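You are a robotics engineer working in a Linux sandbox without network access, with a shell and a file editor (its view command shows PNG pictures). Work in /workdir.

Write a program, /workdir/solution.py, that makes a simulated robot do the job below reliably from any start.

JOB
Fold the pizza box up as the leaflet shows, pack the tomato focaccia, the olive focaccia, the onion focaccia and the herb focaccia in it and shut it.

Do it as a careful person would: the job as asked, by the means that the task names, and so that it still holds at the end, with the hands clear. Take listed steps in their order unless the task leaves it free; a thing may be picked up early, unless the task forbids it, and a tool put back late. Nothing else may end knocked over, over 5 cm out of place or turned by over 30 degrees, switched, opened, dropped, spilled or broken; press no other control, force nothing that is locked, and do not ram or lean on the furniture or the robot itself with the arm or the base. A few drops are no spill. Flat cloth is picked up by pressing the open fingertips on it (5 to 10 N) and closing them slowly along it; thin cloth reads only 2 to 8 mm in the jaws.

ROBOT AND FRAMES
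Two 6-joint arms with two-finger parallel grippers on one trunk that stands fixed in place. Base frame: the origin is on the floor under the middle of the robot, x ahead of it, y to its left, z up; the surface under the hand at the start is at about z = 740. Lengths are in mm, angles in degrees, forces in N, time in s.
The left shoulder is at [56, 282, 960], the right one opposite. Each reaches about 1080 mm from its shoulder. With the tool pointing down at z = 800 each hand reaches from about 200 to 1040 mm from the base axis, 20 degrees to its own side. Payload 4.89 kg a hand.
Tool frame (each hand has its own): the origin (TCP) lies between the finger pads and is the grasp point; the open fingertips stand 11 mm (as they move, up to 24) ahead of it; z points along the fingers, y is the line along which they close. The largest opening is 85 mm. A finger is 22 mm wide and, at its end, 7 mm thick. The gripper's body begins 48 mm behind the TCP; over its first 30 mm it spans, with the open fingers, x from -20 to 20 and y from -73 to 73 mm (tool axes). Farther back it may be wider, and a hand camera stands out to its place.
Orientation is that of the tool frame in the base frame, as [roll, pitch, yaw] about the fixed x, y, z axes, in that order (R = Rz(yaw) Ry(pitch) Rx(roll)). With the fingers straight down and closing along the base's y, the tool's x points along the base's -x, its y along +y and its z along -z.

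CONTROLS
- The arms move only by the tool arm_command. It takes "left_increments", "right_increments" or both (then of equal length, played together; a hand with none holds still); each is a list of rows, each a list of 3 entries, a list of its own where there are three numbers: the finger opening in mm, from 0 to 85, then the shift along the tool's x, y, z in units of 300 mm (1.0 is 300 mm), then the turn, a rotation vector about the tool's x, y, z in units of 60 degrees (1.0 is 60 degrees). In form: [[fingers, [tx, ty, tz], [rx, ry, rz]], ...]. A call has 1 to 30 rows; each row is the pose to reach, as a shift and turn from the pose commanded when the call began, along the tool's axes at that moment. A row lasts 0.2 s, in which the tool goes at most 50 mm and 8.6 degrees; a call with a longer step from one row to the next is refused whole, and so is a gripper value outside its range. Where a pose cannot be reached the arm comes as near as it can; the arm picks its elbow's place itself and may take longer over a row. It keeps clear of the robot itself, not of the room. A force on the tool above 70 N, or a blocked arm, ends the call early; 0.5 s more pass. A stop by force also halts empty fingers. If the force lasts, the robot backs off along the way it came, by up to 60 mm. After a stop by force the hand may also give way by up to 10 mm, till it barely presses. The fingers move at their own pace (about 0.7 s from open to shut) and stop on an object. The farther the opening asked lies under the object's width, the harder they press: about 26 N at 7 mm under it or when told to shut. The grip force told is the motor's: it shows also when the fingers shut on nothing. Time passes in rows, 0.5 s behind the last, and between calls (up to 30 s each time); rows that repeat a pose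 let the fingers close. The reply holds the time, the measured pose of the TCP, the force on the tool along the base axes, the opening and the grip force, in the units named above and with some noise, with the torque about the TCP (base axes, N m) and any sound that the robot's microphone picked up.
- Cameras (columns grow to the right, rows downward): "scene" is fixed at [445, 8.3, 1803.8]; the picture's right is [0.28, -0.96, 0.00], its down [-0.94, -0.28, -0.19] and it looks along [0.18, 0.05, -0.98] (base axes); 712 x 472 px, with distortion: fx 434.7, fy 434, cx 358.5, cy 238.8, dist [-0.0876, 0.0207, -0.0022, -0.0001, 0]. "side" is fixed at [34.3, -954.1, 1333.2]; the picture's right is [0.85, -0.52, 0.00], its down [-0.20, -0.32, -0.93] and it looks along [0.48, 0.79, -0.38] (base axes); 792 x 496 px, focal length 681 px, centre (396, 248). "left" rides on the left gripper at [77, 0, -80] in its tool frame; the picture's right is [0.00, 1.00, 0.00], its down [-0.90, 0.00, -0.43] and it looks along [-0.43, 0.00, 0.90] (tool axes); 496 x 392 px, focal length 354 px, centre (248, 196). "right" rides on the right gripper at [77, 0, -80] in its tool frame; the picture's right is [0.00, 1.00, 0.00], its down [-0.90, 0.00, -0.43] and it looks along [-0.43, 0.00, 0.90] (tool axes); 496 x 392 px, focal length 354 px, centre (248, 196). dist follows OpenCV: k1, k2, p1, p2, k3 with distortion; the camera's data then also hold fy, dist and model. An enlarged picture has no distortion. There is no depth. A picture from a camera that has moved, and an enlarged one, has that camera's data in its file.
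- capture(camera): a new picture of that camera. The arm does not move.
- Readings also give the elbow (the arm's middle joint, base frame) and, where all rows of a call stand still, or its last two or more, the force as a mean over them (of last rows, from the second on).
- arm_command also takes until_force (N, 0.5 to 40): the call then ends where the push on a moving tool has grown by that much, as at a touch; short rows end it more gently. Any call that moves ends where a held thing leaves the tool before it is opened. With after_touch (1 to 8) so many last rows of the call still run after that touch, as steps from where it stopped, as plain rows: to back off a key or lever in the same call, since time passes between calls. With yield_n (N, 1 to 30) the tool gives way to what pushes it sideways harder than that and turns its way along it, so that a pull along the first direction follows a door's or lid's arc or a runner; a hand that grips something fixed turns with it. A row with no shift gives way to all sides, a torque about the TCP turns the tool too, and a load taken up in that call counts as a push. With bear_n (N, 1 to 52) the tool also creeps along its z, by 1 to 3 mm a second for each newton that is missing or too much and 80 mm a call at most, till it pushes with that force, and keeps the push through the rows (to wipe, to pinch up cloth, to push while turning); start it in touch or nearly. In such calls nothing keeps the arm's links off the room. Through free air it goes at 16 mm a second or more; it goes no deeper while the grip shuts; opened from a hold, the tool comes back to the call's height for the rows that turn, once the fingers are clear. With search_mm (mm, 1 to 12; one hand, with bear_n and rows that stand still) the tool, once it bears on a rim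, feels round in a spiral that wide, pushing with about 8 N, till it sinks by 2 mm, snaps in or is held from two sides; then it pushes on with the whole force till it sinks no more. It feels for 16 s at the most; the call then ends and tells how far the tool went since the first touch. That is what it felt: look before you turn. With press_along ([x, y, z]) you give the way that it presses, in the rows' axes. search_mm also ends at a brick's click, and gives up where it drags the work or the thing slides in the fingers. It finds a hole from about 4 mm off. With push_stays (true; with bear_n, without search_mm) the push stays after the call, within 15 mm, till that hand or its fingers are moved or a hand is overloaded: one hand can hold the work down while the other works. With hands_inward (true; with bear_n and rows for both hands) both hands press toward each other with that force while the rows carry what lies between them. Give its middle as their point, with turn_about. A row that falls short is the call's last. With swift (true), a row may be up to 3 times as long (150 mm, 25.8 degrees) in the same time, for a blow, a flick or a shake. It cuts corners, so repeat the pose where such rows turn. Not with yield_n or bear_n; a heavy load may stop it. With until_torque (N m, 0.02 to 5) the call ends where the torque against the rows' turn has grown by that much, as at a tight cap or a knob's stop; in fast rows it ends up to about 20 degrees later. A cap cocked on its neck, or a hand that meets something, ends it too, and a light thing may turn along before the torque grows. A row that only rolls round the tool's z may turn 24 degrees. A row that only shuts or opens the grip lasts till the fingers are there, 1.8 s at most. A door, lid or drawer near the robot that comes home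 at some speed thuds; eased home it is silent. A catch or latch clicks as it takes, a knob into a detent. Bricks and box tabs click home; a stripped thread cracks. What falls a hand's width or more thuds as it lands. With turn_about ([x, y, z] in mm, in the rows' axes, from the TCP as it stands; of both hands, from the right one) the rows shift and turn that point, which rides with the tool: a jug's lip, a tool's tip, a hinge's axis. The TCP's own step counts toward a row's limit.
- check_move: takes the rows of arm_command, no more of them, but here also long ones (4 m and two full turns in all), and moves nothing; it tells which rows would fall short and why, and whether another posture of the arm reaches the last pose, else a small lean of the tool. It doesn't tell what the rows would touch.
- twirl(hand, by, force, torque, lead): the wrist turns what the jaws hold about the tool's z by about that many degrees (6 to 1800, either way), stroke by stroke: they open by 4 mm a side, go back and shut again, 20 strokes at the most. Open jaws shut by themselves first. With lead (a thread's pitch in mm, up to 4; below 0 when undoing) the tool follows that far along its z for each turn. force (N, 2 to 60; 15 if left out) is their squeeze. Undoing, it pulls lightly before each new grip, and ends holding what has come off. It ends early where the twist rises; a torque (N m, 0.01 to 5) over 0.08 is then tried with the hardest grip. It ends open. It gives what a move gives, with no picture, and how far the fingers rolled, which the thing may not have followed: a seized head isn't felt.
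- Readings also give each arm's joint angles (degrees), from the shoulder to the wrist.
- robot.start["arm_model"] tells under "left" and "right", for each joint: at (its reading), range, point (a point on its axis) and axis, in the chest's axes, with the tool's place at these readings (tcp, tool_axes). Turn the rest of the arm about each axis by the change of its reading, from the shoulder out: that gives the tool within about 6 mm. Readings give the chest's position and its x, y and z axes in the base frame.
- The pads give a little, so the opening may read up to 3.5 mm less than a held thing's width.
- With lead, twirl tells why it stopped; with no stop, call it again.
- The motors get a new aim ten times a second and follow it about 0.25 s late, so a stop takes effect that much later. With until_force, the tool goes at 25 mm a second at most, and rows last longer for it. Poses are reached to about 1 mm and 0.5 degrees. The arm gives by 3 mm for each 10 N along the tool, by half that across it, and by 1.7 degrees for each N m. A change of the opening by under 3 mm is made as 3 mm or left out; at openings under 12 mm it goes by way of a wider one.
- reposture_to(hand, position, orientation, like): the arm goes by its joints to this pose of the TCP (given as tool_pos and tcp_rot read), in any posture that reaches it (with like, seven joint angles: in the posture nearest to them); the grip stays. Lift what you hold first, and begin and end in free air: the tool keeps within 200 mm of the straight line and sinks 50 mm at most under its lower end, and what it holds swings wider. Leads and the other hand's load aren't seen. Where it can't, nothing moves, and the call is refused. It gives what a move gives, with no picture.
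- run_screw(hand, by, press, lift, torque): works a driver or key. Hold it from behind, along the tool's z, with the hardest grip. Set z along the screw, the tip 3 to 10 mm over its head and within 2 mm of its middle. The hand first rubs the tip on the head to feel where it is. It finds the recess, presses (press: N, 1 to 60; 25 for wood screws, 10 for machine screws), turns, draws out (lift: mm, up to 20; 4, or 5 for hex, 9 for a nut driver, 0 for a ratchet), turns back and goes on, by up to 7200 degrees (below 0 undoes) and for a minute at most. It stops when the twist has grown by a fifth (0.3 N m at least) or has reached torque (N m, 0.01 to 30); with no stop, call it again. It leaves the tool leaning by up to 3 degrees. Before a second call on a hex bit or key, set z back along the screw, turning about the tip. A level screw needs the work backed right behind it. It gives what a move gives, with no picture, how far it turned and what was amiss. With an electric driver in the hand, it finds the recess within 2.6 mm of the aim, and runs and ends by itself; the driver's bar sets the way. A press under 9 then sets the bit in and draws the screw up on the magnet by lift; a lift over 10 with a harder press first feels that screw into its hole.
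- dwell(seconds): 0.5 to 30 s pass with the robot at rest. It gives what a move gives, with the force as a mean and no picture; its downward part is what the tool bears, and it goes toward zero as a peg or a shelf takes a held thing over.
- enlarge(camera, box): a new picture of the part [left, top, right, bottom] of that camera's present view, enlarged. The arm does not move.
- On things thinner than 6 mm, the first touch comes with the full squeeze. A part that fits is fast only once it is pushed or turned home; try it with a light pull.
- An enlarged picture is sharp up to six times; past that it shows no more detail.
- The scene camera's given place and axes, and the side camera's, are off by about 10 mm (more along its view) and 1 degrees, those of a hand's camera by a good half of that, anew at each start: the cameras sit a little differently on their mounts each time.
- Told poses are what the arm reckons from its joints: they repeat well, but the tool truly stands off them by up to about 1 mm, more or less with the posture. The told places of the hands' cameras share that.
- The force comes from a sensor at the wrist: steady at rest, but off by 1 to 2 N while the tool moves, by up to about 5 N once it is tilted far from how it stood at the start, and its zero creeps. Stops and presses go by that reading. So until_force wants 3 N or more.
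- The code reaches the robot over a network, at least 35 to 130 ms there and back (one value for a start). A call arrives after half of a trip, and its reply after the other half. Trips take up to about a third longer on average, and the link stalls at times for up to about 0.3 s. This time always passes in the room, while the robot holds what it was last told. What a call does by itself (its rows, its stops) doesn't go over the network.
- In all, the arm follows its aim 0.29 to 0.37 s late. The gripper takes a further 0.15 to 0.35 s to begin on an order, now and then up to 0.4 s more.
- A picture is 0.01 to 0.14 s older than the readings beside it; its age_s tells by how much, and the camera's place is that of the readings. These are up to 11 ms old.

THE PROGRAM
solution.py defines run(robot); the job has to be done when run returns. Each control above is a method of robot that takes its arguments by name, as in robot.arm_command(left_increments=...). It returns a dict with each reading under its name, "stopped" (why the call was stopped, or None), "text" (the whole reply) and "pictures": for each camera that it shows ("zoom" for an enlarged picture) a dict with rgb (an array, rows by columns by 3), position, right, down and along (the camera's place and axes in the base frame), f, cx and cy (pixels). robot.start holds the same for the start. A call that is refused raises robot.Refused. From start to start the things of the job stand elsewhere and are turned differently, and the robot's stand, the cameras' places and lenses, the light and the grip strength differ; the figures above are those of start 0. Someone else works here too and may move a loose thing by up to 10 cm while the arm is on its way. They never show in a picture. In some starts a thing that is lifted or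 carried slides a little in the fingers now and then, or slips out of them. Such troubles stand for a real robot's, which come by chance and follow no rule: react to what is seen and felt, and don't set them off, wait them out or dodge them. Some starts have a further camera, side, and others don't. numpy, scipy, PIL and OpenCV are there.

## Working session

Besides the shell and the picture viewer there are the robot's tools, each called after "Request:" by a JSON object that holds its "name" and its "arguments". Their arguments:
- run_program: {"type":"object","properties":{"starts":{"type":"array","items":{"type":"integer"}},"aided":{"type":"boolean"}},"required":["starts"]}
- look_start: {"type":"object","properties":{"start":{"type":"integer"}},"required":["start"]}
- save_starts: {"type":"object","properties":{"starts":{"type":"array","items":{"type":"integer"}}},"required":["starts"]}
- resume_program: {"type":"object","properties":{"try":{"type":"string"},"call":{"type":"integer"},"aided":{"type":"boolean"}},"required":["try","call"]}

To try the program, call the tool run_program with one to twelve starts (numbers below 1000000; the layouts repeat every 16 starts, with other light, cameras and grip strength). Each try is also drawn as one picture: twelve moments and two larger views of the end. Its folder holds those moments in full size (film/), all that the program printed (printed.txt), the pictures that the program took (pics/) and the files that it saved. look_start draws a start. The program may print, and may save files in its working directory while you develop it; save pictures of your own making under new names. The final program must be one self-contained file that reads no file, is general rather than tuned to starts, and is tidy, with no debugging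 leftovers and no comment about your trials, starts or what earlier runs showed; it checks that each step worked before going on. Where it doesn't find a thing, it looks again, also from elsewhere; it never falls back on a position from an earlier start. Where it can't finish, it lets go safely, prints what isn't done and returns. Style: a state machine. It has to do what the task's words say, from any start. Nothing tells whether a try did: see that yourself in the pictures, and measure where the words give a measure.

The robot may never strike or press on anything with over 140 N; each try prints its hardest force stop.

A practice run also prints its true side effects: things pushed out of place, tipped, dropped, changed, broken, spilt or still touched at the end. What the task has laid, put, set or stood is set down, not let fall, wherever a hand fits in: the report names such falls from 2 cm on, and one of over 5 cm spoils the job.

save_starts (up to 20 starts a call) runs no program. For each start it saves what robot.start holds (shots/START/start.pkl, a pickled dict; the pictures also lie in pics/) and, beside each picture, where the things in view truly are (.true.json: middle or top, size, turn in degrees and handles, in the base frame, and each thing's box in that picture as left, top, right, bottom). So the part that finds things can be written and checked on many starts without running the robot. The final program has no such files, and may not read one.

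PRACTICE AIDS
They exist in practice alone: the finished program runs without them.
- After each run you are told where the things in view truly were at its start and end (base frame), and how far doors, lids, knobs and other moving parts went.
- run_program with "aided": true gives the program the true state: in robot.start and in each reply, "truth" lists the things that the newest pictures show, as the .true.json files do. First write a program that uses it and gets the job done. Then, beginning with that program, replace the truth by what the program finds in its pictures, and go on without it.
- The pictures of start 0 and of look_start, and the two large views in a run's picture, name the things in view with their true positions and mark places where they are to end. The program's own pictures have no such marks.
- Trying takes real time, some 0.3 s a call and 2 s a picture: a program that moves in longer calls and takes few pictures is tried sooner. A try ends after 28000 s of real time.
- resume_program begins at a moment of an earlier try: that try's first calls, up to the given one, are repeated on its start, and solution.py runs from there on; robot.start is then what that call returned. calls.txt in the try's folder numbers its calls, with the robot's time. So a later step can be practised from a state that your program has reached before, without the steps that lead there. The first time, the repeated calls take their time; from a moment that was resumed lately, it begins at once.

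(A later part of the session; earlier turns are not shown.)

Request:
{"name": "run_program", "arguments": {"starts": [5004,5021,5038,5055,5072,5089,5106,5123,5140,5157,5174,5191]}}

```text
start 5004: the program ran to its end; ended at 867 s after 460 calls; force stops 0; side effects: none; picture: runs/084_start5004/film.png
truly, at the start (base frame, mm): pizza box middle [752.0, 133.0, 741.0], turned -4.0 degrees; tomato focaccia middle [800.0, -509.0, 760.0], turned -2.0 degrees; pizza box inside top [752.0, 134.0, 743.0], turned -4.0 degrees; olive focaccia middle [799.0, -429.0, 760.0], turned -8.0 degrees; onion focaccia middle [814.0, -350.0, 760.0], turned -2.0 degrees; herb focaccia middle [814.0, -270.0, 760.0], turned -8.0 degrees; pizza box left front ear middle [627.0, 19.0, 741.0], turned to -0.0 degrees (shut 90.0, open 0.0); pizza box left side middle [636.0, 141.0, 741.0], turned to 0.0 degrees (shut 90.0, open 0.0); pizza box front wall middle [743.0, 12.0, 741.0], turned to -0.0 degrees (shut 90.0, open 0.0); pizza box wall top middle [741.0, -15.0, 741.0], turned to -0.0 degrees (shut 90.0, open 0.0); pizza box inner wall middle [739.0, -42.0, 741.0], turned to 0.0 degrees (shut 90.0, open 0.0); pizza box left back ear middle [645.0, 261.0, 741.0], turned to 0.0 degrees (shut 90.0, open 0.0); focaccia board middle [807.0, -390.0, 745.0], turned -5.0 degrees; pizza box back wall middle [761.0, 253.0, 741.0], turned to -0.0 degrees (shut 90.0, open 0.0); pizza box right front ear middle [858.0, 2.0, 741.0], turned to -0.0 degrees (shut 90.0, open 0.0); pizza box right side middle [867.0, 124.0, 741.0], turned to 0.0 degrees (shut 90.0, open 0.0)
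truly, at the end (base frame, mm): pizza box middle [691.0, 91.0, 741.0], turned -1.0 degrees; tomato focaccia middle [730.0, 129.0, 753.0], turned -1.0 degrees; pizza box inside top [691.0, 93.0, 743.0], turned -1.0 degrees; olive focaccia middle [655.0, 130.0, 753.0], turned -1.0 degrees; onion focaccia middle [730.0, 63.0, 753.0], turned -1.0 degrees; herb focaccia middle [651.0, 64.0, 753.0], turned -1.0 degrees; pizza box left back ear middle [628.0, 186.0, 766.0], turned to 89.4 degrees (shut 90.0, open 0.0)
truly, parts that move: pizza box left front ear turns from 90 (shut) to 0 (open) degrees: -0 at the start, -7.5 to 141.4 on the way, 89.6 at the end; pizza box left side turns from 90 (shut) to 0 (open) degrees: 0 at the start, 0 to 138 on the way, 89.4 at the end; pizza box front wall turns from 90 (shut) to 0 (open) degrees: -0 at the start, -0 to 92.7 on the way, 89.4 at the end; pizza box wall top turns from 90 (shut) to 0 (open) degrees: -0 at the start, -0 to 86.6 on the way, 86.5 at the end; pizza box inner wall turns from 90 (shut) to 0 (open) degrees: 0 at the start, -0.3 to 121.9 on the way, 92.6 at the end; pizza box left back ear turns from 90 (shut) to 0 (open) degrees: 0 at the start, -7.5 to 146.4 on the way, 89.4 at the end; pizza box back wall turns from 90 (shut) to 0 (open) degrees: -0 at the start, -0.2 to 90.5 on the way, 87.5 at the end; pizza box right front ear turns from 90 (shut) to 0 (open) degrees: -0 at the start, -8.7 to 144.1 on the way, 89.6 at the end
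The box is folded, packed and shut.

start 5021: the program ran to its end; ended at 839 s after 436 calls; force stops 0; side effects: none; picture: runs/084_start5021/film.png
truly, at the start (base frame, mm): pizza box middle [802.0, 164.0, 741.0], turned 0.0 degrees; tomato focaccia middle [747.0, -171.0, 760.0], turned -96.0 degrees; pizza box inside top [802.0, 165.0, 743.0], turned 0.0 degrees; olive focaccia middle [827.0, -175.0, 760.0], turned -102.0 degrees; onion focaccia middle [905.0, -196.0, 760.0], turned -96.0 degrees; herb focaccia middle [985.0, -200.0, 760.0], turned -102.0 degrees; pizza box left back ear middle [687.0, 284.0, 741.0], turned to 0.0 degrees (shut 90.0, open 0.0); pizza box left side middle [687.0, 164.0, 741.0], turned to 0.0 degrees (shut 90.0, open 0.0); pizza box back wall middle [803.0, 284.0, 741.0], turned to -0.0 degrees (shut 90.0, open 0.0); pizza box left lid wing middle [697.0, 403.0, 741.0], turned to 0.0 degrees (shut 90.0, open 0.0); pizza box left front ear middle [687.0, 41.0, 741.0], turned to -0.0 degrees (shut 90.0, open 0.0); pizza box lid middle [803.0, 400.0, 741.0], turned to 0.0 degrees (shut 90.0, open 0.0); pizza box front wall middle [802.0, 43.0, 741.0], turned to -0.0 degrees (shut 90.0, open 0.0); pizza box right back ear middle [918.0, 284.0, 741.0], turned to 0.0 degrees (shut 90.0, open 0.0); pizza box wall top middle [802.0, 15.0, 741.0], turned to -0.0 degrees (shut 90.0, open 0.0); pizza box right side middle [918.0, 163.0, 741.0], turned to 0.0 degrees (shut 90.0, open 0.0)
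truly, at the end (base frame, mm): pizza box middle [738.0, 97.0, 741.0], turned -1.0 degrees; tomato focaccia middle [778.0, 133.0, 753.0], turned 179.0 degrees; pizza box inside top [738.0, 99.0, 743.0], turned -1.0 degrees; olive focaccia middle [700.0, 136.0, 753.0], turned 178.0 degrees; onion focaccia middle [776.0, 66.0, 753.0], turned 179.0 degrees; herb focaccia middle [699.0, 69.0, 753.0], turned 178.0 degrees
truly, parts that move: pizza box left back ear turns from 90 (shut) to 0 (open) degrees: 0 at the start, -9.7 to 147.9 on the way, 89.4 at the end; pizza box left side turns from 90 (shut) to 0 (open) degrees: 0 at the start, -0.1 to 139.2 on the way, 89.5 at the end; pizza box back wall turns from 90 (shut) to 0 (open) degrees: -0 at the start, -0.3 to 90.5 on the way, 87.5 at the end; pizza box left lid wing turns from 90 (shut) to 0 (open) degrees: 0 at the start, 0 to 156 on the way, 89.7 at the end; pizza box left front ear turns from 90 (shut) to 0 (open) degrees: -0 at the start, -9.7 to 142.4 on the way, 89.6 at the end; pizza box lid turns from 90 (shut) to 0 (open) degrees: 0 at the start, -0.9 to 94.3 on the way, 94.3 at the end; pizza box front wall turns from 90 (shut) to 0 (open) degrees: -0 at the start, -0 to 91.9 on the way, 89.4 at the end; pizza box right back ear turns from 90 (shut) to 0 (open) degrees: 0 at the start, -10.1 to 148.6 on the way, 89.4 at the end
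The box is folded, packed and shut.

start 5038: the program ran to its end; ended at 927 s after 477 calls; force stops 0; side effects: none; picture: runs/084_start5038/film.png
truly, at the start (base frame, mm): pizza box middle [823.0, 194.0, 741.0], turned 16.0 degrees; tomato focaccia middle [895.0, -360.0, 760.0], turned 21.0 degrees; pizza box inside top [822.0, 195.0, 743.0], turned 16.0 degrees; olive focaccia middle [863.0, -286.0, 760.0], turned 15.0 degrees; onion focaccia middle [846.0, -208.0, 760.0], turned 21.0 degrees; herb focaccia middle [814.0, -134.0, 760.0], turned 15.0 degrees; focaccia board middle [854.0, -247.0, 745.0], turned 18.0 degrees; pizza box left side middle [711.0, 163.0, 741.0], turned to 0.0 degrees (shut 90.0, open 0.0); pizza box left back ear middle [679.0, 278.0, 741.0], turned to 0.0 degrees (shut 90.0, open 0.0); pizza box left front ear middle [744.0, 45.0, 741.0], turned to -0.0 degrees (shut 90.0, open 0.0); pizza box left lid wing middle [657.0, 396.0, 741.0], turned to 0.0 degrees (shut 90.0, open 0.0)
truly, at the end (base frame, mm): pizza box middle [747.0, 102.0, 741.0], turned 1.0 degrees; tomato focaccia middle [785.0, 141.0, 753.0], turned 1.0 degrees; pizza box inside top [747.0, 104.0, 743.0], turned 1.0 degrees; olive focaccia middle [707.0, 139.0, 753.0], turned 1.0 degrees; onion focaccia middle [786.0, 75.0, 753.0], turned 1.0 degrees; herb focaccia middle [709.0, 73.0, 753.0], turned 1.0 degrees
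truly, parts that move: pizza box left side turns from 90 (shut) to 0 (open) degrees: 0 at the start, 0 to 139 on the way, 89.5 at the end; pizza box left back ear turns from 90 (shut) to 0 (open) degrees: 0 at the start, -9.3 to 149.3 on the way, 89.4 at the end; pizza box left front ear turns from 90 (shut) to 0 (open) degrees: -0 at the start, -9.3 to 142.6 on the way, 89.6 at the end; pizza box left lid wing turns from 90 (shut) to 0 (open) degrees: 0 at the start, -0.7 to 154.6 on the way, 89.8 at the end; pizza box lid flap turns from 90 (shut) to 0 (open) degrees: 0 at the start, 0 to 102.6 on the way, 85.5 at the end; pizza box back wall turns from 90 (shut) to 0 (open) degrees: -0 at the start, -0.2 to 90.5 on the way, 87.5 at the end; pizza box front wall turns from 90 (shut) to 0 (open) degrees: -0 at the start, -0 to 92.5 on the way, 89.4 at the end; pizza box wall top turns from 90 (shut) to 0 (open) degrees: -0 at the start, -0 to 86.8 on the way, 86.7 at the end
The box is folded, packed and shut.

start 5055: the program ran to its end; ended at 919 s after 459 calls; force stops 0; side effects: none; picture: runs/084_start5055/film.png
truly, at the start (base frame, mm): pizza box middle [835.0, 98.0, 741.0], turned -2.0 degrees; tomato focaccia middle [944.0, -401.0, 760.0], turned 6.0 degrees; pizza box inside top [835.0, 100.0, 743.0], turned -2.0 degrees; olive focaccia middle [932.0, -322.0, 760.0], turned 0.0 degrees; onion focaccia middle [936.0, -242.0, 760.0], turned 6.0 degrees; herb focaccia middle [925.0, -162.0, 760.0], turned 0.0 degrees; pizza box left side middle [719.0, 101.0, 741.0], turned to 0.0 degrees (shut 90.0, open 0.0); pizza box left back ear middle [723.0, 221.0, 741.0], turned to 0.0 degrees (shut 90.0, open 0.0); pizza box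 left front ear middle [716.0, -21.0, 741.0], turned to -0.0 degrees (shut 90.0, open 0.0); pizza box left lid wing middle [736.0, 340.0, 741.0], turned to 0.0 degrees (shut 90.0, open 0.0); focaccia board middle [934.0, -282.0, 745.0], turned 3.0 degrees; pizza box back wall middle [838.0, 219.0, 741.0], turned to -0.0 degrees (shut 90.0, open 0.0)
truly, at the end (base frame, mm): pizza box middle [739.0, 94.0, 741.0], turned -1.0 degrees; tomato focaccia middle [779.0, 129.0, 753.0], turned -2.0 degrees; pizza box inside top [739.0, 95.0, 743.0], turned -1.0 degrees; olive focaccia middle [705.0, 132.0, 753.0], turned -2.0 degrees; onion focaccia middle [776.0, 63.0, 753.0], turned -2.0 degrees; herb focaccia middle [699.0, 66.0, 753.0], turned -2.0 degrees
truly, parts that move: pizza box left side turns from 90 (shut) to 0 (open) degrees: 0 at the start, 0 to 137.8 on the way, 89.5 at the end; pizza box left back ear turns from 90 (shut) to 0 (open) degrees: 0 at the start, -6.9 to 147.8 on the way, 89.4 at the end; pizza box left front ear turns from 90 (shut) to 0 (open) degrees: -0 at the start, -6.9 to 141.8 on the way, 89.6 at the end; pizza box left lid wing turns from 90 (shut) to 0 (open) degrees: 0 at the start, 0 to 156 on the way, 89.6 at the end; pizza box back wall turns from 90 (shut) to 0 (open) degrees: -0 at the start, -0.3 to 90.5 on the way, 87.5 at the end; pizza box front wall turns from 90 (shut) to 0 (open) degrees: -0 at the start, -0 to 92.6 on the way, 89.4 at the end; pizza box wall top turns from 90 (shut) to 0 (open) degrees: -0 at the start, -0 to 87.7 on the way, 86.6 at the end; pizza box inner wall turns from 90 (shut) to 0 (open) degrees: 0 at the start, -0.3 to 121.2 on the way, 92.5 at the end
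The box is folded, packed and shut.

start 5072: the program ran to its end; ended at 888 s after 470 calls; force stops 0; side effects: none; picture: runs/084_start5072/film.png
truly, at the start (base frame, mm): pizza box middle [623.0, 130.0, 741.0], turned -4.0 degrees; tomato focaccia middle [816.0, -169.0, 760.0], turned 113.0 degrees; pizza box inside top [624.0, 132.0, 743.0], turned -4.0 degrees; olive focaccia middle [744.0, -205.0, 760.0], turned 107.0 degrees; onion focaccia middle [666.0, -225.0, 760.0], turned 113.0 degrees; herb focaccia middle [594.0, -261.0, 760.0], turned 107.0 degrees; pizza box left side middle [508.0, 137.0, 741.0], turned to 0.0 degrees (shut 90.0, open 0.0); pizza box left front ear middle [501.0, 15.0, 741.0], turned to -0.0 degrees (shut 90.0, open 0.0); pizza box front wall middle [616.0, 9.0, 741.0], turned to -0.0 degrees (shut 90.0, open 0.0); pizza box left back ear middle [516.0, 257.0, 741.0], turned to 0.0 degrees (shut 90.0, open 0.0); pizza box back wall middle [631.0, 251.0, 741.0], turned to -0.0 degrees (shut 90.0, open 0.0); focaccia board middle [705.0, -215.0, 745.0], turned 110.0 degrees; pizza box wall top middle [614.0, -18.0, 741.0], turned to -0.0 degrees (shut 90.0, open 0.0); pizza box inner wall middle [612.0, -45.0, 741.0], turned to 0.0 degrees (shut 90.0, open 0.0); pizza box right side middle [739.0, 123.0, 741.0], turned to 0.0 degrees (shut 90.0, open 0.0); pizza box right front ear middle [731.0, 1.0, 741.0], turned to -0.0 degrees (shut 90.0, open 0.0)
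truly, at the end (base frame, mm): pizza box middle [593.0, 92.0, 741.0], turned -1.0 degrees; tomato focaccia middle [632.0, 129.0, 753.0], turned 179.0 degrees; pizza box inside top [593.0, 94.0, 743.0], turned -1.0 degrees; olive focaccia middle [554.0, 131.0, 753.0], turned -1.0 degrees; onion focaccia middle [630.0, 62.0, 753.0], turned 179.0 degrees; herb focaccia middle [552.0, 64.0, 753.0], turned 179.0 degrees; pizza box left back ear middle [530.0, 187.0, 766.0], turned to 89.4 degrees (shut 90.0, open 0.0); pizza box back wall middle [595.0, 190.0, 766.0], turned to 87.5 degrees (shut 90.0, open 0.0)
truly, parts that move: pizza box left side turns from 90 (shut) to 0 (open) degrees: 0 at the start, -0.1 to 138.3 on the way, 89.4 at the end; pizza box left front ear turns from 90 (shut) to 0 (open) degrees: -0 at the start, -7.9 to 141.3 on the way, 89.6 at the end; pizza box front wall turns from 90 (shut) to 0 (open) degrees: -0 at the start, -0 to 92.4 on the way, 89.4 at the end; pizza box left back ear turns from 90 (shut) to 0 (open) degrees: 0 at the start, -7.9 to 147.2 on the way, 89.4 at the end; pizza box back wall turns from 90 (shut) to 0 (open) degrees: -0 at the start, -0.6 to 90.5 on the way, 87.5 at the end; pizza box wall top turns from 90 (shut) to 0 (open) degrees: -0 at the start, -0 to 87.2 on the way, 87.1 at the end; pizza box inner wall turns from 90 (shut) to 0 (open) degrees: 0 at the start, 0 to 122 on the way, 92 at the end; pizza box right side turns from 90 (shut) to 0 (open) degrees: 0 at the start, 0 to 138.7 on the way, 89.4 at the end
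The box is folded, packed and shut.

start 5089: the program ran to its end; ended at 872 s after 452 calls; force stops 0; side effects: none; picture: runs/084_start5089/film.png
truly, at the start (base frame, mm): pizza box middle [621.0, 51.0, 741.0], turned 12.0 degrees; tomato focaccia middle [831.0, -122.0, 760.0], turned -161.0 degrees; pizza box inside top [621.0, 53.0, 743.0], turned 12.0 degrees; olive focaccia middle [860.0, -197.0, 760.0], turned -167.0 degrees; onion focaccia middle [874.0, -276.0, 760.0], turned -161.0 degrees; herb focaccia middle [903.0, -351.0, 760.0], turned -167.0 degrees; pizza box right back ear middle [710.0, 192.0, 741.0], turned to 0.0 degrees (shut 90.0, open 0.0); pizza box back wall middle [597.0, 169.0, 741.0], turned to -0.0 degrees (shut 90.0, open 0.0); pizza box right lid wing middle [676.0, 307.0, 741.0], turned to 0.0 degrees (shut 90.0, open 0.0); pizza box lid middle [573.0, 282.0, 741.0], turned to 0.0 degrees (shut 90.0, open 0.0); pizza box right side middle [735.0, 75.0, 741.0], turned to 0.0 degrees (shut 90.0, open 0.0); pizza box left back ear middle [484.0, 145.0, 741.0], turned to 0.0 degrees (shut 90.0, open 0.0); pizza box left lid wing middle [469.0, 264.0, 741.0], turned to 0.0 degrees (shut 90.0, open 0.0); pizza box lid flap middle [550.0, 391.0, 741.0], turned to 0.0 degrees (shut 90.0, open 0.0); pizza box left side middle [508.0, 27.0, 741.0], turned to 0.0 degrees (shut 90.0, open 0.0); leaflet middle [979.0, 297.0, 873.0], turned -98.0 degrees
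truly, at the end (base frame, mm): pizza box middle [589.0, 90.0, 741.0], turned 0.0 degrees; tomato focaccia middle [627.0, 128.0, 753.0], turned 180.0 degrees; pizza box inside top [589.0, 92.0, 743.0], turned 0.0 degrees; olive focaccia middle [550.0, 129.0, 753.0], turned 180.0 degrees; onion focaccia middle [627.0, 62.0, 753.0], turned 179.0 degrees; herb focaccia middle [550.0, 62.0, 753.0], turned 180.0 degrees; pizza box left back ear middle [524.0, 184.0, 766.0], turned to 89.4 degrees (shut 90.0, open 0.0); pizza box back wall middle [589.0, 188.0, 766.0], turned to 87.5 degrees (shut 90.0, open 0.0)
truly, parts that move: pizza box right back ear turns from 90 (shut) to 0 (open) degrees: 0 at the start, -10.4 to 148.6 on the way, 89.4 at the end; pizza box back wall turns from 90 (shut) to 0 (open) degrees: -0 at the start, -0.3 to 90.5 on the way, 87.5 at the end; pizza box right lid wing turns from 90 (shut) to 0 (open) degrees: 0 at the start, 0 to 155 on the way, 91.3 at the end; pizza box lid turns from 90 (shut) to 0 (open) degrees: 0 at the start, -0.8 to 94 on the way, 94 at the end; pizza box right side turns from 90 (shut) to 0 (open) degrees: 0 at the start, 0 to 139.5 on the way, 89.5 at the end; pizza box left back ear turns from 90 (shut) to 0 (open) degrees: 0 at the start, -8.8 to 149.2 on the way, 89.4 at the end; pizza box left lid wing turns from 90 (shut) to 0 (open) degrees: 0 at the start, -0.5 to 155.1 on the way, 89.7 at the end; pizza box lid flap turns from 90 (shut) to 0 (open) degrees: 0 at the start, 0 to 104.3 on the way, 85.8 at the end
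The box is folded, packed and shut.

start 5106: the program ran to its end; ended at 938 s after 477 calls; force stops 0; side effects: none; picture: runs/084_start5106/film.png
truly, at the start (base frame, mm): pizza box middle [837.0, 133.0, 741.0], turned 15.0 degrees; tomato focaccia middle [765.0, -355.0, 760.0], turned -25.0 degrees; pizza box inside top [836.0, 135.0, 743.0], turned 15.0 degrees; olive focaccia middle [795.0, -281.0, 760.0], turned -31.0 degrees; onion focaccia middle [840.0, -214.0, 760.0], turned -25.0 degrees; herb focaccia middle [871.0, -139.0, 760.0], turned -31.0 degrees; pizza box left back ear middle [695.0, 221.0, 741.0], turned to 0.0 degrees (shut 90.0, open 0.0); pizza box left side middle [725.0, 104.0, 741.0], turned to 0.0 degrees (shut 90.0, open 0.0); focaccia board middle [818.0, -247.0, 745.0], turned -28.0 degrees; pizza box left front ear middle [756.0, -14.0, 741.0], turned to -0.0 degrees (shut 90.0, open 0.0); pizza box left lid wing middle [674.0, 338.0, 741.0], turned to 0.0 degrees (shut 90.0, open 0.0); pizza box back wall middle [806.0, 250.0, 741.0], turned to -0.0 degrees (shut 90.0, open 0.0); pizza box lid middle [777.0, 362.0, 741.0], turned to 0.0 degrees (shut 90.0, open 0.0); pizza box front wall middle [867.0, 16.0, 741.0], turned to -0.0 degrees (shut 90.0, open 0.0); pizza box wall top middle [874.0, -10.0, 741.0], turned to -0.0 degrees (shut 90.0, open 0.0); pizza box inner wall middle [881.0, -36.0, 741.0], turned to 0.0 degrees (shut 90.0, open 0.0)
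truly, at the end (base frame, mm): pizza box middle [748.0, 100.0, 741.0], turned 0.0 degrees; tomato focaccia middle [787.0, 136.0, 753.0], turned 0.0 degrees; pizza box inside top [748.0, 101.0, 743.0], turned 0.0 degrees; olive focaccia middle [709.0, 135.0, 753.0], turned 0.0 degrees; onion focaccia middle [788.0, 70.0, 753.0], turned 0.0 degrees; herb focaccia middle [709.0, 69.0, 753.0], turned 0.0 degrees
truly, parts that move: pizza box left back ear turns from 90 (shut) to 0 (open) degrees: 0 at the start, -6.5 to 148.5 on the way, 89.4 at the end; pizza box left side turns from 90 (shut) to 0 (open) degrees: 0 at the start, 0 to 137.7 on the way, 89.5 at the end; pizza box left front ear turns from 90 (shut) to 0 (open) degrees: -0 at the start, -6.5 to 140.2 on the way, 89.6 at the end; pizza box left lid wing turns from 90 (shut) to 0 (open) degrees: 0 at the start, -0.5 to 155.6 on the way, 89.6 at the end; pizza box back wall turns from 90 (shut) to 0 (open) degrees: -0 at the start, -0.3 to 90.5 on the way, 87.5 at the end; pizza box lid turns from 90 (shut) to 0 (open) degrees: 0 at the start, -0.8 to 94.3 on the way, 94.3 at the end; pizza box front wall turns from 90 (shut) to 0 (open) degrees: -0 at the start, -0 to 93 on the way, 89.4 at the end; pizza box wall top turns from 90 (shut) to 0 (open) degrees: -0 at the start, -0 to 87.9 on the way, 87.8 at the end
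The box is folded, packed and shut.

start 5123: the program ran to its end; ended at 916 s after 450 calls; force stops 0; side effects: none; picture: runs/084_start5123/film.png
truly, at the start (base frame, mm): pizza box middle [750.0, 148.0, 741.0], turned 5.0 degrees; tomato focaccia middle [744.0, -224.0, 760.0], turned -89.0 degrees; pizza box inside top [750.0, 150.0, 743.0], turned 5.0 degrees; olive focaccia middle [824.0, -218.0, 760.0], turned -95.0 degrees; onion focaccia middle [904.0, -229.0, 760.0], turned -89.0 degrees; herb focaccia middle [984.0, -223.0, 760.0], turned -95.0 degrees; pizza box left side middle [635.0, 138.0, 741.0], turned to 0.0 degrees (shut 90.0, open 0.0); pizza box left back ear middle [624.0, 257.0, 741.0], turned to 0.0 degrees (shut 90.0, open 0.0); pizza box left front ear middle [647.0, 16.0, 741.0], turned to -0.0 degrees (shut 90.0, open 0.0); pizza box back wall middle [739.0, 269.0, 741.0], turned to -0.0 degrees (shut 90.0, open 0.0); pizza box left lid wing middle [623.0, 377.0, 741.0], turned to 0.0 degrees (shut 90.0, open 0.0); pizza box front wall middle [761.0, 28.0, 741.0], turned to -0.0 degrees (shut 90.0, open 0.0); pizza box wall top middle [764.0, 1.0, 741.0], turned to -0.0 degrees (shut 90.0, open 0.0); pizza box inner wall middle [766.0, -26.0, 741.0], turned to 0.0 degrees (shut 90.0, open 0.0); focaccia board middle [864.0, -224.0, 745.0], turned -92.0 degrees; pizza box lid middle [728.0, 384.0, 741.0], turned to 0.0 degrees (shut 90.0, open 0.0)
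truly, at the end (base frame, mm): pizza box middle [694.0, 93.0, 741.0], turned 0.0 degrees; tomato focaccia middle [733.0, 130.0, 753.0], turned -180.0 degrees; pizza box inside top [694.0, 94.0, 743.0], turned 0.0 degrees; olive focaccia middle [655.0, 130.0, 753.0], turned 180.0 degrees; onion focaccia middle [734.0, 64.0, 753.0], turned 180.0 degrees; herb focaccia middle [657.0, 64.0, 753.0], turned -180.0 degrees; pizza box left back ear middle [629.0, 186.0, 766.0], turned to 89.5 degrees (shut 90.0, open 0.0)
truly, parts that move: pizza box left side turns from 90 (shut) to 0 (open) degrees: 0 at the start, 0 to 138.4 on the way, 89.5 at the end; pizza box left back ear turns from 90 (shut) to 0 (open) degrees: 0 at the start, -8.2 to 148.9 on the way, 89.5 at the end; pizza box left front ear turns from 90 (shut) to 0 (open) degrees: -0 at the start, -8.2 to 142 on the way, 89.6 at the end; pizza box back wall turns from 90 (shut) to 0 (open) degrees: -0 at the start, -0.3 to 90.5 on the way, 87.5 at the end; pizza box left lid wing turns from 90 (shut) to 0 (open) degrees: 0 at the start, -0.3 to 155 on the way, 89.2 at the end; pizza box front wall turns from 90 (shut) to 0 (open) degrees: -0 at the start, -0 to 91.5 on the way, 89.4 at the end; pizza box wall top turns from 90 (shut) to 0 (open) degrees: -0 at the start, -0 to 86.5 on the way, 86.4 at the end; pizza box inner wall turns from 90 (shut) to 0 (open) degrees: 0 at the start, 0 to 121.7 on the way, 92.8 at the end
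The box is folded, packed and shut.

start 5140: the program ran to its end; ended at 841 s after 445 calls; force stops 0; side effects: none; picture: runs/084_start5140/film.png
truly, at the start (base frame, mm): pizza box middle [764.0, 229.0, 741.0], turned 1.0 degrees; tomato focaccia middle [983.0, -279.0, 760.0], turned 46.0 degrees; pizza box inside top [764.0, 231.0, 743.0], turned 1.0 degrees; olive focaccia middle [923.0, -226.0, 760.0], turned 40.0 degrees; onion focaccia middle [874.0, -162.0, 760.0], turned 46.0 degrees; herb focaccia middle [814.0, -108.0, 760.0], turned 40.0 degrees; pizza box left side middle [649.0, 226.0, 741.0], turned to 0.0 degrees (shut 90.0, open 0.0); pizza box left front ear middle [652.0, 104.0, 741.0], turned to -0.0 degrees (shut 90.0, open 0.0); pizza box left back ear middle [646.0, 346.0, 741.0], turned to 0.0 degrees (shut 90.0, open 0.0); pizza box front wall middle [768.0, 108.0, 741.0], turned to -0.0 degrees (shut 90.0, open 0.0); pizza box wall top middle [768.0, 81.0, 741.0], turned to -0.0 degrees (shut 90.0, open 0.0); pizza box inner wall middle [769.0, 54.0, 741.0], turned to 0.0 degrees (shut 90.0, open 0.0); pizza box back wall middle [761.0, 350.0, 741.0], turned to -0.0 degrees (shut 90.0, open 0.0); pizza box left lid wing middle [653.0, 466.0, 741.0], turned to 0.0 degrees (shut 90.0, open 0.0); focaccia board middle [898.0, -194.0, 745.0], turned 43.0 degrees; pizza box right side middle [880.0, 232.0, 741.0], turned to 0.0 degrees (shut 90.0, open 0.0)
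truly, at the end (base frame, mm): pizza box middle [749.0, 108.0, 741.0], turned 2.0 degrees; tomato focaccia middle [788.0, 147.0, 753.0], turned 2.0 degrees; pizza box inside top [749.0, 110.0, 743.0], turned 2.0 degrees; olive focaccia middle [709.0, 144.0, 753.0], turned 1.0 degrees; onion focaccia middle [789.0, 80.0, 753.0], turned 2.0 degrees; herb focaccia middle [712.0, 78.0, 753.0], turned 2.0 degrees
truly, parts that move: pizza box left side turns from 90 (shut) to 0 (open) degrees: 0 at the start, -0.1 to 139.2 on the way, 89.5 at the end; pizza box left front ear turns from 90 (shut) to 0 (open) degrees: -0 at the start, -9.8 to 142.3 on the way, 89.6 at the end; pizza box left back ear turns from 90 (shut) to 0 (open) degrees: 0 at the start, -9.8 to 150.1 on the way, 89.5 at the end; pizza box front wall turns from 90 (shut) to 0 (open) degrees: -0 at the start, -0 to 91.5 on the way, 89.4 at the end; pizza box wall top turns from 90 (shut) to 0 (open) degrees: -0 at the start, -0 to 87 on the way, 86.3 at the end; pizza box inner wall turns from 90 (shut) to 0 (open) degrees: 0 at the start, -0.3 to 122.7 on the way, 92.8 at the end; pizza box back wall turns from 90 (shut) to 0 (open) degrees: -0 at the start, -0.5 to 90.5 on the way, 87.5 at the end; pizza box left lid wing turns from 90 (shut) to 0 (open) degrees: 0 at the start, 0 to 156.2 on the way, 89.6 at the end
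The box is folded, packed and shut.

start 5157: the program ran to its end; ended at 909 s after 493 calls; force stops 0; side effects: none; picture: runs/084_start5157/film.png
truly, at the start (base frame, mm): pizza box middle [792.0, 42.0, 741.0], turned -5.0 degrees; tomato focaccia middle [918.0, -383.0, 760.0], turned -30.0 degrees; pizza box inside top [793.0, 43.0, 743.0], turned -5.0 degrees; olive focaccia middle [954.0, -312.0, 760.0], turned -36.0 degrees; onion focaccia middle [1004.0, -249.0, 760.0], turned -30.0 degrees; herb focaccia middle [1040.0, -177.0, 760.0], turned -36.0 degrees; pizza box left back ear middle [688.0, 172.0, 741.0], turned to 0.0 degrees (shut 90.0, open 0.0); pizza box left side middle [677.0, 52.0, 741.0], turned to 0.0 degrees (shut 90.0, open 0.0); pizza box left lid wing middle [708.0, 290.0, 741.0], turned to 0.0 degrees (shut 90.0, open 0.0); pizza box inner wall middle [777.0, -133.0, 741.0], turned to 0.0 degrees (shut 90.0, open 0.0); pizza box wall top middle [780.0, -106.0, 741.0], turned to -0.0 degrees (shut 90.0, open 0.0); pizza box back wall middle [803.0, 162.0, 741.0], turned to -0.0 degrees (shut 90.0, open 0.0); pizza box left front ear middle [667.0, -70.0, 741.0], turned to -0.0 degrees (shut 90.0, open 0.0); focaccia board middle [979.0, -280.0, 745.0], turned -33.0 degrees; pizza box front wall middle [782.0, -79.0, 741.0], turned to -0.0 degrees (shut 90.0, open 0.0)
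truly, at the end (base frame, mm): pizza box middle [692.0, 178.0, 741.0], turned -5.0 degrees; tomato focaccia middle [735.0, 212.0, 753.0], turned -5.0 degrees; pizza box inside top [692.0, 180.0, 743.0], turned -5.0 degrees; olive focaccia middle [658.0, 218.0, 753.0], turned -5.0 degrees; onion focaccia middle [732.0, 145.0, 753.0], turned -5.0 degrees; herb focaccia middle [657.0, 152.0, 753.0], turned -5.0 degrees; pizza box left back ear middle [635.0, 277.0, 766.0], turned to 89.5 degrees (shut 90.0, open 0.0); pizza box left lid wing middle [606.0, 190.0, 768.0], turned to 89.6 degrees (shut 90.0, open 0.0); pizza box left side middle [601.0, 186.0, 766.0], turned to 89.5 degrees (shut 90.0, open 0.0); pizza box back wall middle [700.0, 276.0, 766.0], turned to 87.5 degrees (shut 90.0, open 0.0)
truly, parts that move: pizza box left back ear turns from 90 (shut) to 0 (open) degrees: 0 at the start, -10 to 148.6 on the way, 89.5 at the end; pizza box left side turns from 90 (shut) to 0 (open) degrees: 0 at the start, -0.1 to 139.3 on the way, 89.5 at the end; pizza box left lid wing turns from 90 (shut) to 0 (open) degrees: 0 at the start, 0 to 156.4 on the way, 89.6 at the end; pizza box inner wall turns from 90 (shut) to 0 (open) degrees: 0 at the start, 0 to 121.9 on the way, 92.2 at the end; pizza box wall top turns from 90 (shut) to 0 (open) degrees: -0 at the start, -0 to 87 on the way, 86.9 at the end; pizza box back wall turns from 90 (shut) to 0 (open) degrees: -0 at the start, -0.3 to 90.5 on the way, 87.5 at the end; pizza box left front ear turns from 90 (shut) to 0 (open) degrees: -0 at the start, -10 to 141.7 on the way, 89.6 at the end; pizza box front wall turns from 90 (shut) to 0 (open) degrees: -0 at the start, -0 to 91.4 on the way, 89.4 at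 the end
The box is folded, packed and shut.

start 5174: the program ran to its end; ended at 893 s after 465 calls; force stops 0; side effects: none; picture: runs/084_start5174/film.png
truly, at the start (base frame, mm): pizza box middle [627.0, 121.0, 741.0], turned -3.0 degrees; tomato focaccia middle [767.0, -153.0, 760.0], turned -168.0 degrees; pizza box inside top [627.0, 123.0, 743.0], turned -3.0 degrees; olive focaccia middle [787.0, -231.0, 760.0], turned -174.0 degrees; onion focaccia middle [792.0, -311.0, 760.0], turned -168.0 degrees; herb focaccia middle [812.0, -389.0, 760.0], turned -174.0 degrees; pizza box left side middle [512.0, 126.0, 741.0], turned to 0.0 degrees (shut 90.0, open 0.0); pizza box left back ear middle [518.0, 247.0, 741.0], turned to 0.0 degrees (shut 90.0, open 0.0); pizza box back wall middle [633.0, 242.0, 741.0], turned to -0.0 degrees (shut 90.0, open 0.0); pizza box left front ear middle [506.0, 4.0, 741.0], turned to -0.0 degrees (shut 90.0, open 0.0); pizza box front wall middle [621.0, 0.0, 741.0], turned to -0.0 degrees (shut 90.0, open 0.0); pizza box wall top middle [620.0, -27.0, 741.0], turned to -0.0 degrees (shut 90.0, open 0.0); pizza box right side middle [743.0, 115.0, 741.0], turned to 0.0 degrees (shut 90.0, open 0.0); pizza box inner wall middle [619.0, -54.0, 741.0], turned to 0.0 degrees (shut 90.0, open 0.0); pizza box left lid wing middle [533.0, 365.0, 741.0], turned to 0.0 degrees (shut 90.0, open 0.0); pizza box right back ear middle [748.0, 236.0, 741.0], turned to 0.0 degrees (shut 90.0, open 0.0)
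truly, at the end (base frame, mm): pizza box middle [587.0, 90.0, 741.0], turned -1.0 degrees; tomato focaccia middle [627.0, 127.0, 753.0], turned 179.0 degrees; pizza box inside top [587.0, 92.0, 743.0], turned -1.0 degrees; olive focaccia middle [549.0, 129.0, 753.0], turned 179.0 degrees; onion focaccia middle [625.0, 60.0, 753.0], turned 179.0 degrees; herb focaccia middle [548.0, 62.0, 753.0], turned 179.0 degrees; pizza box left back ear middle [524.0, 185.0, 766.0], turned to 89.4 degrees (shut 90.0, open 0.0); pizza box back wall middle [589.0, 188.0, 766.0], turned to 87.4 degrees (shut 90.0, open 0.0)
truly, parts that move: pizza box left side turns from 90 (shut) to 0 (open) degrees: 0 at the start, 0 to 138.6 on the way, 89.4 at the end; pizza box left back ear turns from 90 (shut) to 0 (open) degrees: 0 at the start, -8.4 to 149.4 on the way, 89.4 at the end; pizza box back wall turns from 90 (shut) to 0 (open) degrees: -0 at the start, -0.4 to 90.5 on the way, 87.4 at the end; pizza box left front ear turns from 90 (shut) to 0 (open) degrees: -0 at the start, -8.4 to 142.9 on the way, 89.6 at the end; pizza box front wall turns from 90 (shut) to 0 (open) degrees: -0 at the start, -0 to 91.4 on the way, 89.4 at the end; pizza box wall top turns from 90 (shut) to 0 (open) degrees: -0 at the start, -0 to 86.8 on the way, 86.7 at the end; pizza box right side turns from 90 (shut) to 0 (open) degrees: 0 at the start, 0 to 139.1 on the way, 89.4 at the end; pizza box inner wall turns from 90 (shut) to 0 (open) degrees: 0 at the start, 0 to 122.1 on the way, 92.5 at the end
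The box is folded, packed and shut.

start 5191: the program ran to its end; ended at 909 s after 461 calls; force stops 0; side effects: none; picture: runs/084_start5191/film.png
truly, at the start (base frame, mm): pizza box middle [773.0, 162.0, 741.0], turned -11.0 degrees; tomato focaccia middle [780.0, -275.0, 760.0], turned -117.0 degrees; pizza box inside top [773.0, 164.0, 743.0], turned -11.0 degrees; olive focaccia middle [853.0, -308.0, 760.0], turned -123.0 degrees; onion focaccia middle [918.0, -355.0, 760.0], turned -117.0 degrees; herb focaccia middle [991.0, -389.0, 760.0], turned -123.0 degrees; pizza box left front ear middle [635.0, 65.0, 741.0], turned to -0.0 degrees (shut 90.0, open 0.0); pizza box left side middle [659.0, 185.0, 741.0], turned to 0.0 degrees (shut 90.0, open 0.0); pizza box front wall middle [749.0, 44.0, 741.0], turned to -0.0 degrees (shut 90.0, open 0.0); pizza box wall top middle [744.0, 17.0, 741.0], turned to -0.0 degrees (shut 90.0, open 0.0); pizza box inner wall middle [738.0, -10.0, 741.0], turned to 0.0 degrees (shut 90.0, open 0.0); pizza box left back ear middle [683.0, 303.0, 741.0], turned to 0.0 degrees (shut 90.0, open 0.0); focaccia board middle [885.0, -332.0, 745.0], turned -120.0 degrees; pizza box back wall middle [796.0, 281.0, 741.0], turned to -0.0 degrees (shut 90.0, open 0.0)
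truly, at the end (base frame, mm): pizza box middle [690.0, 93.0, 741.0], turned -1.0 degrees; tomato focaccia middle [730.0, 128.0, 753.0], turned 179.0 degrees; pizza box inside top [690.0, 94.0, 743.0], turned -1.0 degrees; olive focaccia middle [651.0, 130.0, 753.0], turned 179.0 degrees; onion focaccia middle [727.0, 62.0, 753.0], turned 179.0 degrees; herb focaccia middle [650.0, 64.0, 753.0], turned 178.0 degrees; pizza box left back ear middle [627.0, 188.0, 766.0], turned to 89.4 degrees (shut 90.0, open 0.0)
truly, parts that move: pizza box left front ear turns from 90 (shut) to 0 (open) degrees: -0 at the start, -7.4 to 141.7 on the way, 89.6 at the end; pizza box left side turns from 90 (shut) to 0 (open) degrees: 0 at the start, 0 to 138.1 on the way, 89.5 at the end; pizza box front wall turns from 90 (shut) to 0 (open) degrees: -0 at the start, -0 to 91.5 on the way, 89.4 at the end; pizza box wall top turns from 90 (shut) to 0 (open) degrees: -0 at the start, -0 to 89.3 on the way, 88.2 at the end; pizza box inner wall turns from 90 (shut) to 0 (open) degrees: 0 at the start, 0 to 122.3 on the way, 91 at the end; pizza box left back ear turns from 90 (shut) to 0 (open) degrees: 0 at the start, -7.4 to 148.8 on the way, 89.4 at the end; pizza box back wall turns from 90 (shut) to 0 (open) degrees: -0 at the start, -0.5 to 90.5 on the way, 87.5 at the end; pizza box left lid wing turns from 90 (shut) to 0 (open) degrees: 0 at the start, 0 to 154.7 on the way, 89.4 at the end
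The box is folded, packed and shut.
```

```bash
cd /workdir && ls runs/084_start5004 runs/084_start5004/film && ls runs/084_start5004/pics | tail -5; cat tmp/mont.py; for d in runs/084*; do echo $d $(cat $d/printed.txt | tr '\n' ';'); done
```

```text
runs/084_start5004:
calls.txt
film
film.png
pics
printed.txt
solution.py

runs/084_start5004/film:
00_0s.png
01_29s.png
02_59s.png
03_104s.png
04_159s.png
05_230s.png
06_322s.png
07_416s.png
08_553s.png
09_653s.png
10_768s.png
11_867s.png
475_right.png
496_right.json
496_right.png
504_right.json
504_right.png
import sys
from PIL import Image
def mont(files,cols,out,scale=1.0):
    ims=[Image.open(f).convert('RGB') for f in files]
    w=int(max(i.width for i in ims)*scale);h=int(max(i.height for i in ims)*scale)
    rows=(len(ims)+cols-1)//cols
    M=Image.new('RGB',(w*cols,h*rows))
    for k,i in enumerate(ims):
        M.paste(i.resize((int(i.width*scale),int(i.height*scale)),Image.LANCZOS),((k%cols)*w,(k//cols)*h))
    M.save(out)
if __name__=='__main__':
    mont(sys.argv[4:],int(sys.argv[1]),sys.argv[3],float(sys.argv[2]))
runs/084_start5004 The box is folded, packed and shut.;
runs/084_start5021 The box is folded, packed and shut.;
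runs/084_start5038 The box is folded, packed and shut.;
runs/084_start5055 The box is folded, packed and shut.;
runs/084_start5072 The box is folded, packed and shut.;
runs/084_start5089 The box is folded, packed and shut.;
runs/084_start5106 The box is folded, packed and shut.;
runs/084_start5123 The box is folded, packed and shut.;
runs/084_start5140 The box is folded, packed and shut.;
runs/084_start5157 The box is folded, packed and shut.;
runs/084_start5174 The box is folded, packed and shut.;
runs/084_start5191 The box is folded, packed and shut.;
```

View /workdir/runs/084_start5157/film.png

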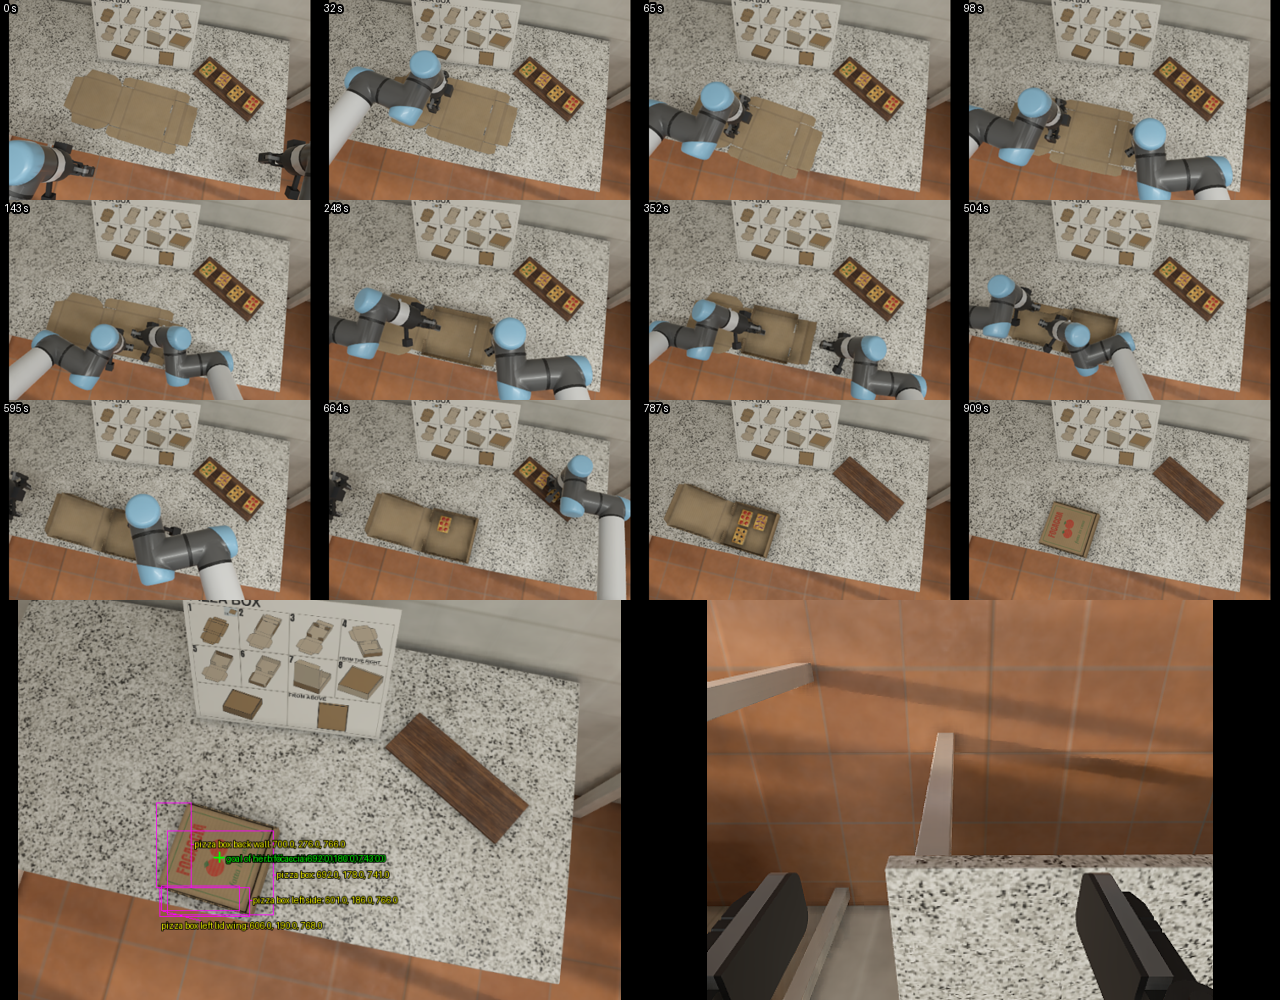

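```bash
cd /workdir && python3 tmp/mont.py 4 0.8 tmp/end084.png $(for d in runs/084*; do ls $d/pics/*right.png | tail -1; done) && python3 tmp/mont.py 4 0.8 tmp/tuck084.png $(for d in runs/084*; do ls $d/pics/*right.png | tail -2 | head -1; done) && python3 tmp/mont.py 4 0.8 tmp/pack084.png $(for d in runs/084*; do ls $d/pics/*right.png | tail -3 | head -1; done); head -5 runs/084_start5157/calls.txt | cut -c1-200
```

```text
1 2.3 s arm_command
2 4.1 s arm_command
3 4.2 s capture
4 8.9 s arm_command
5 9.0 s capture
```

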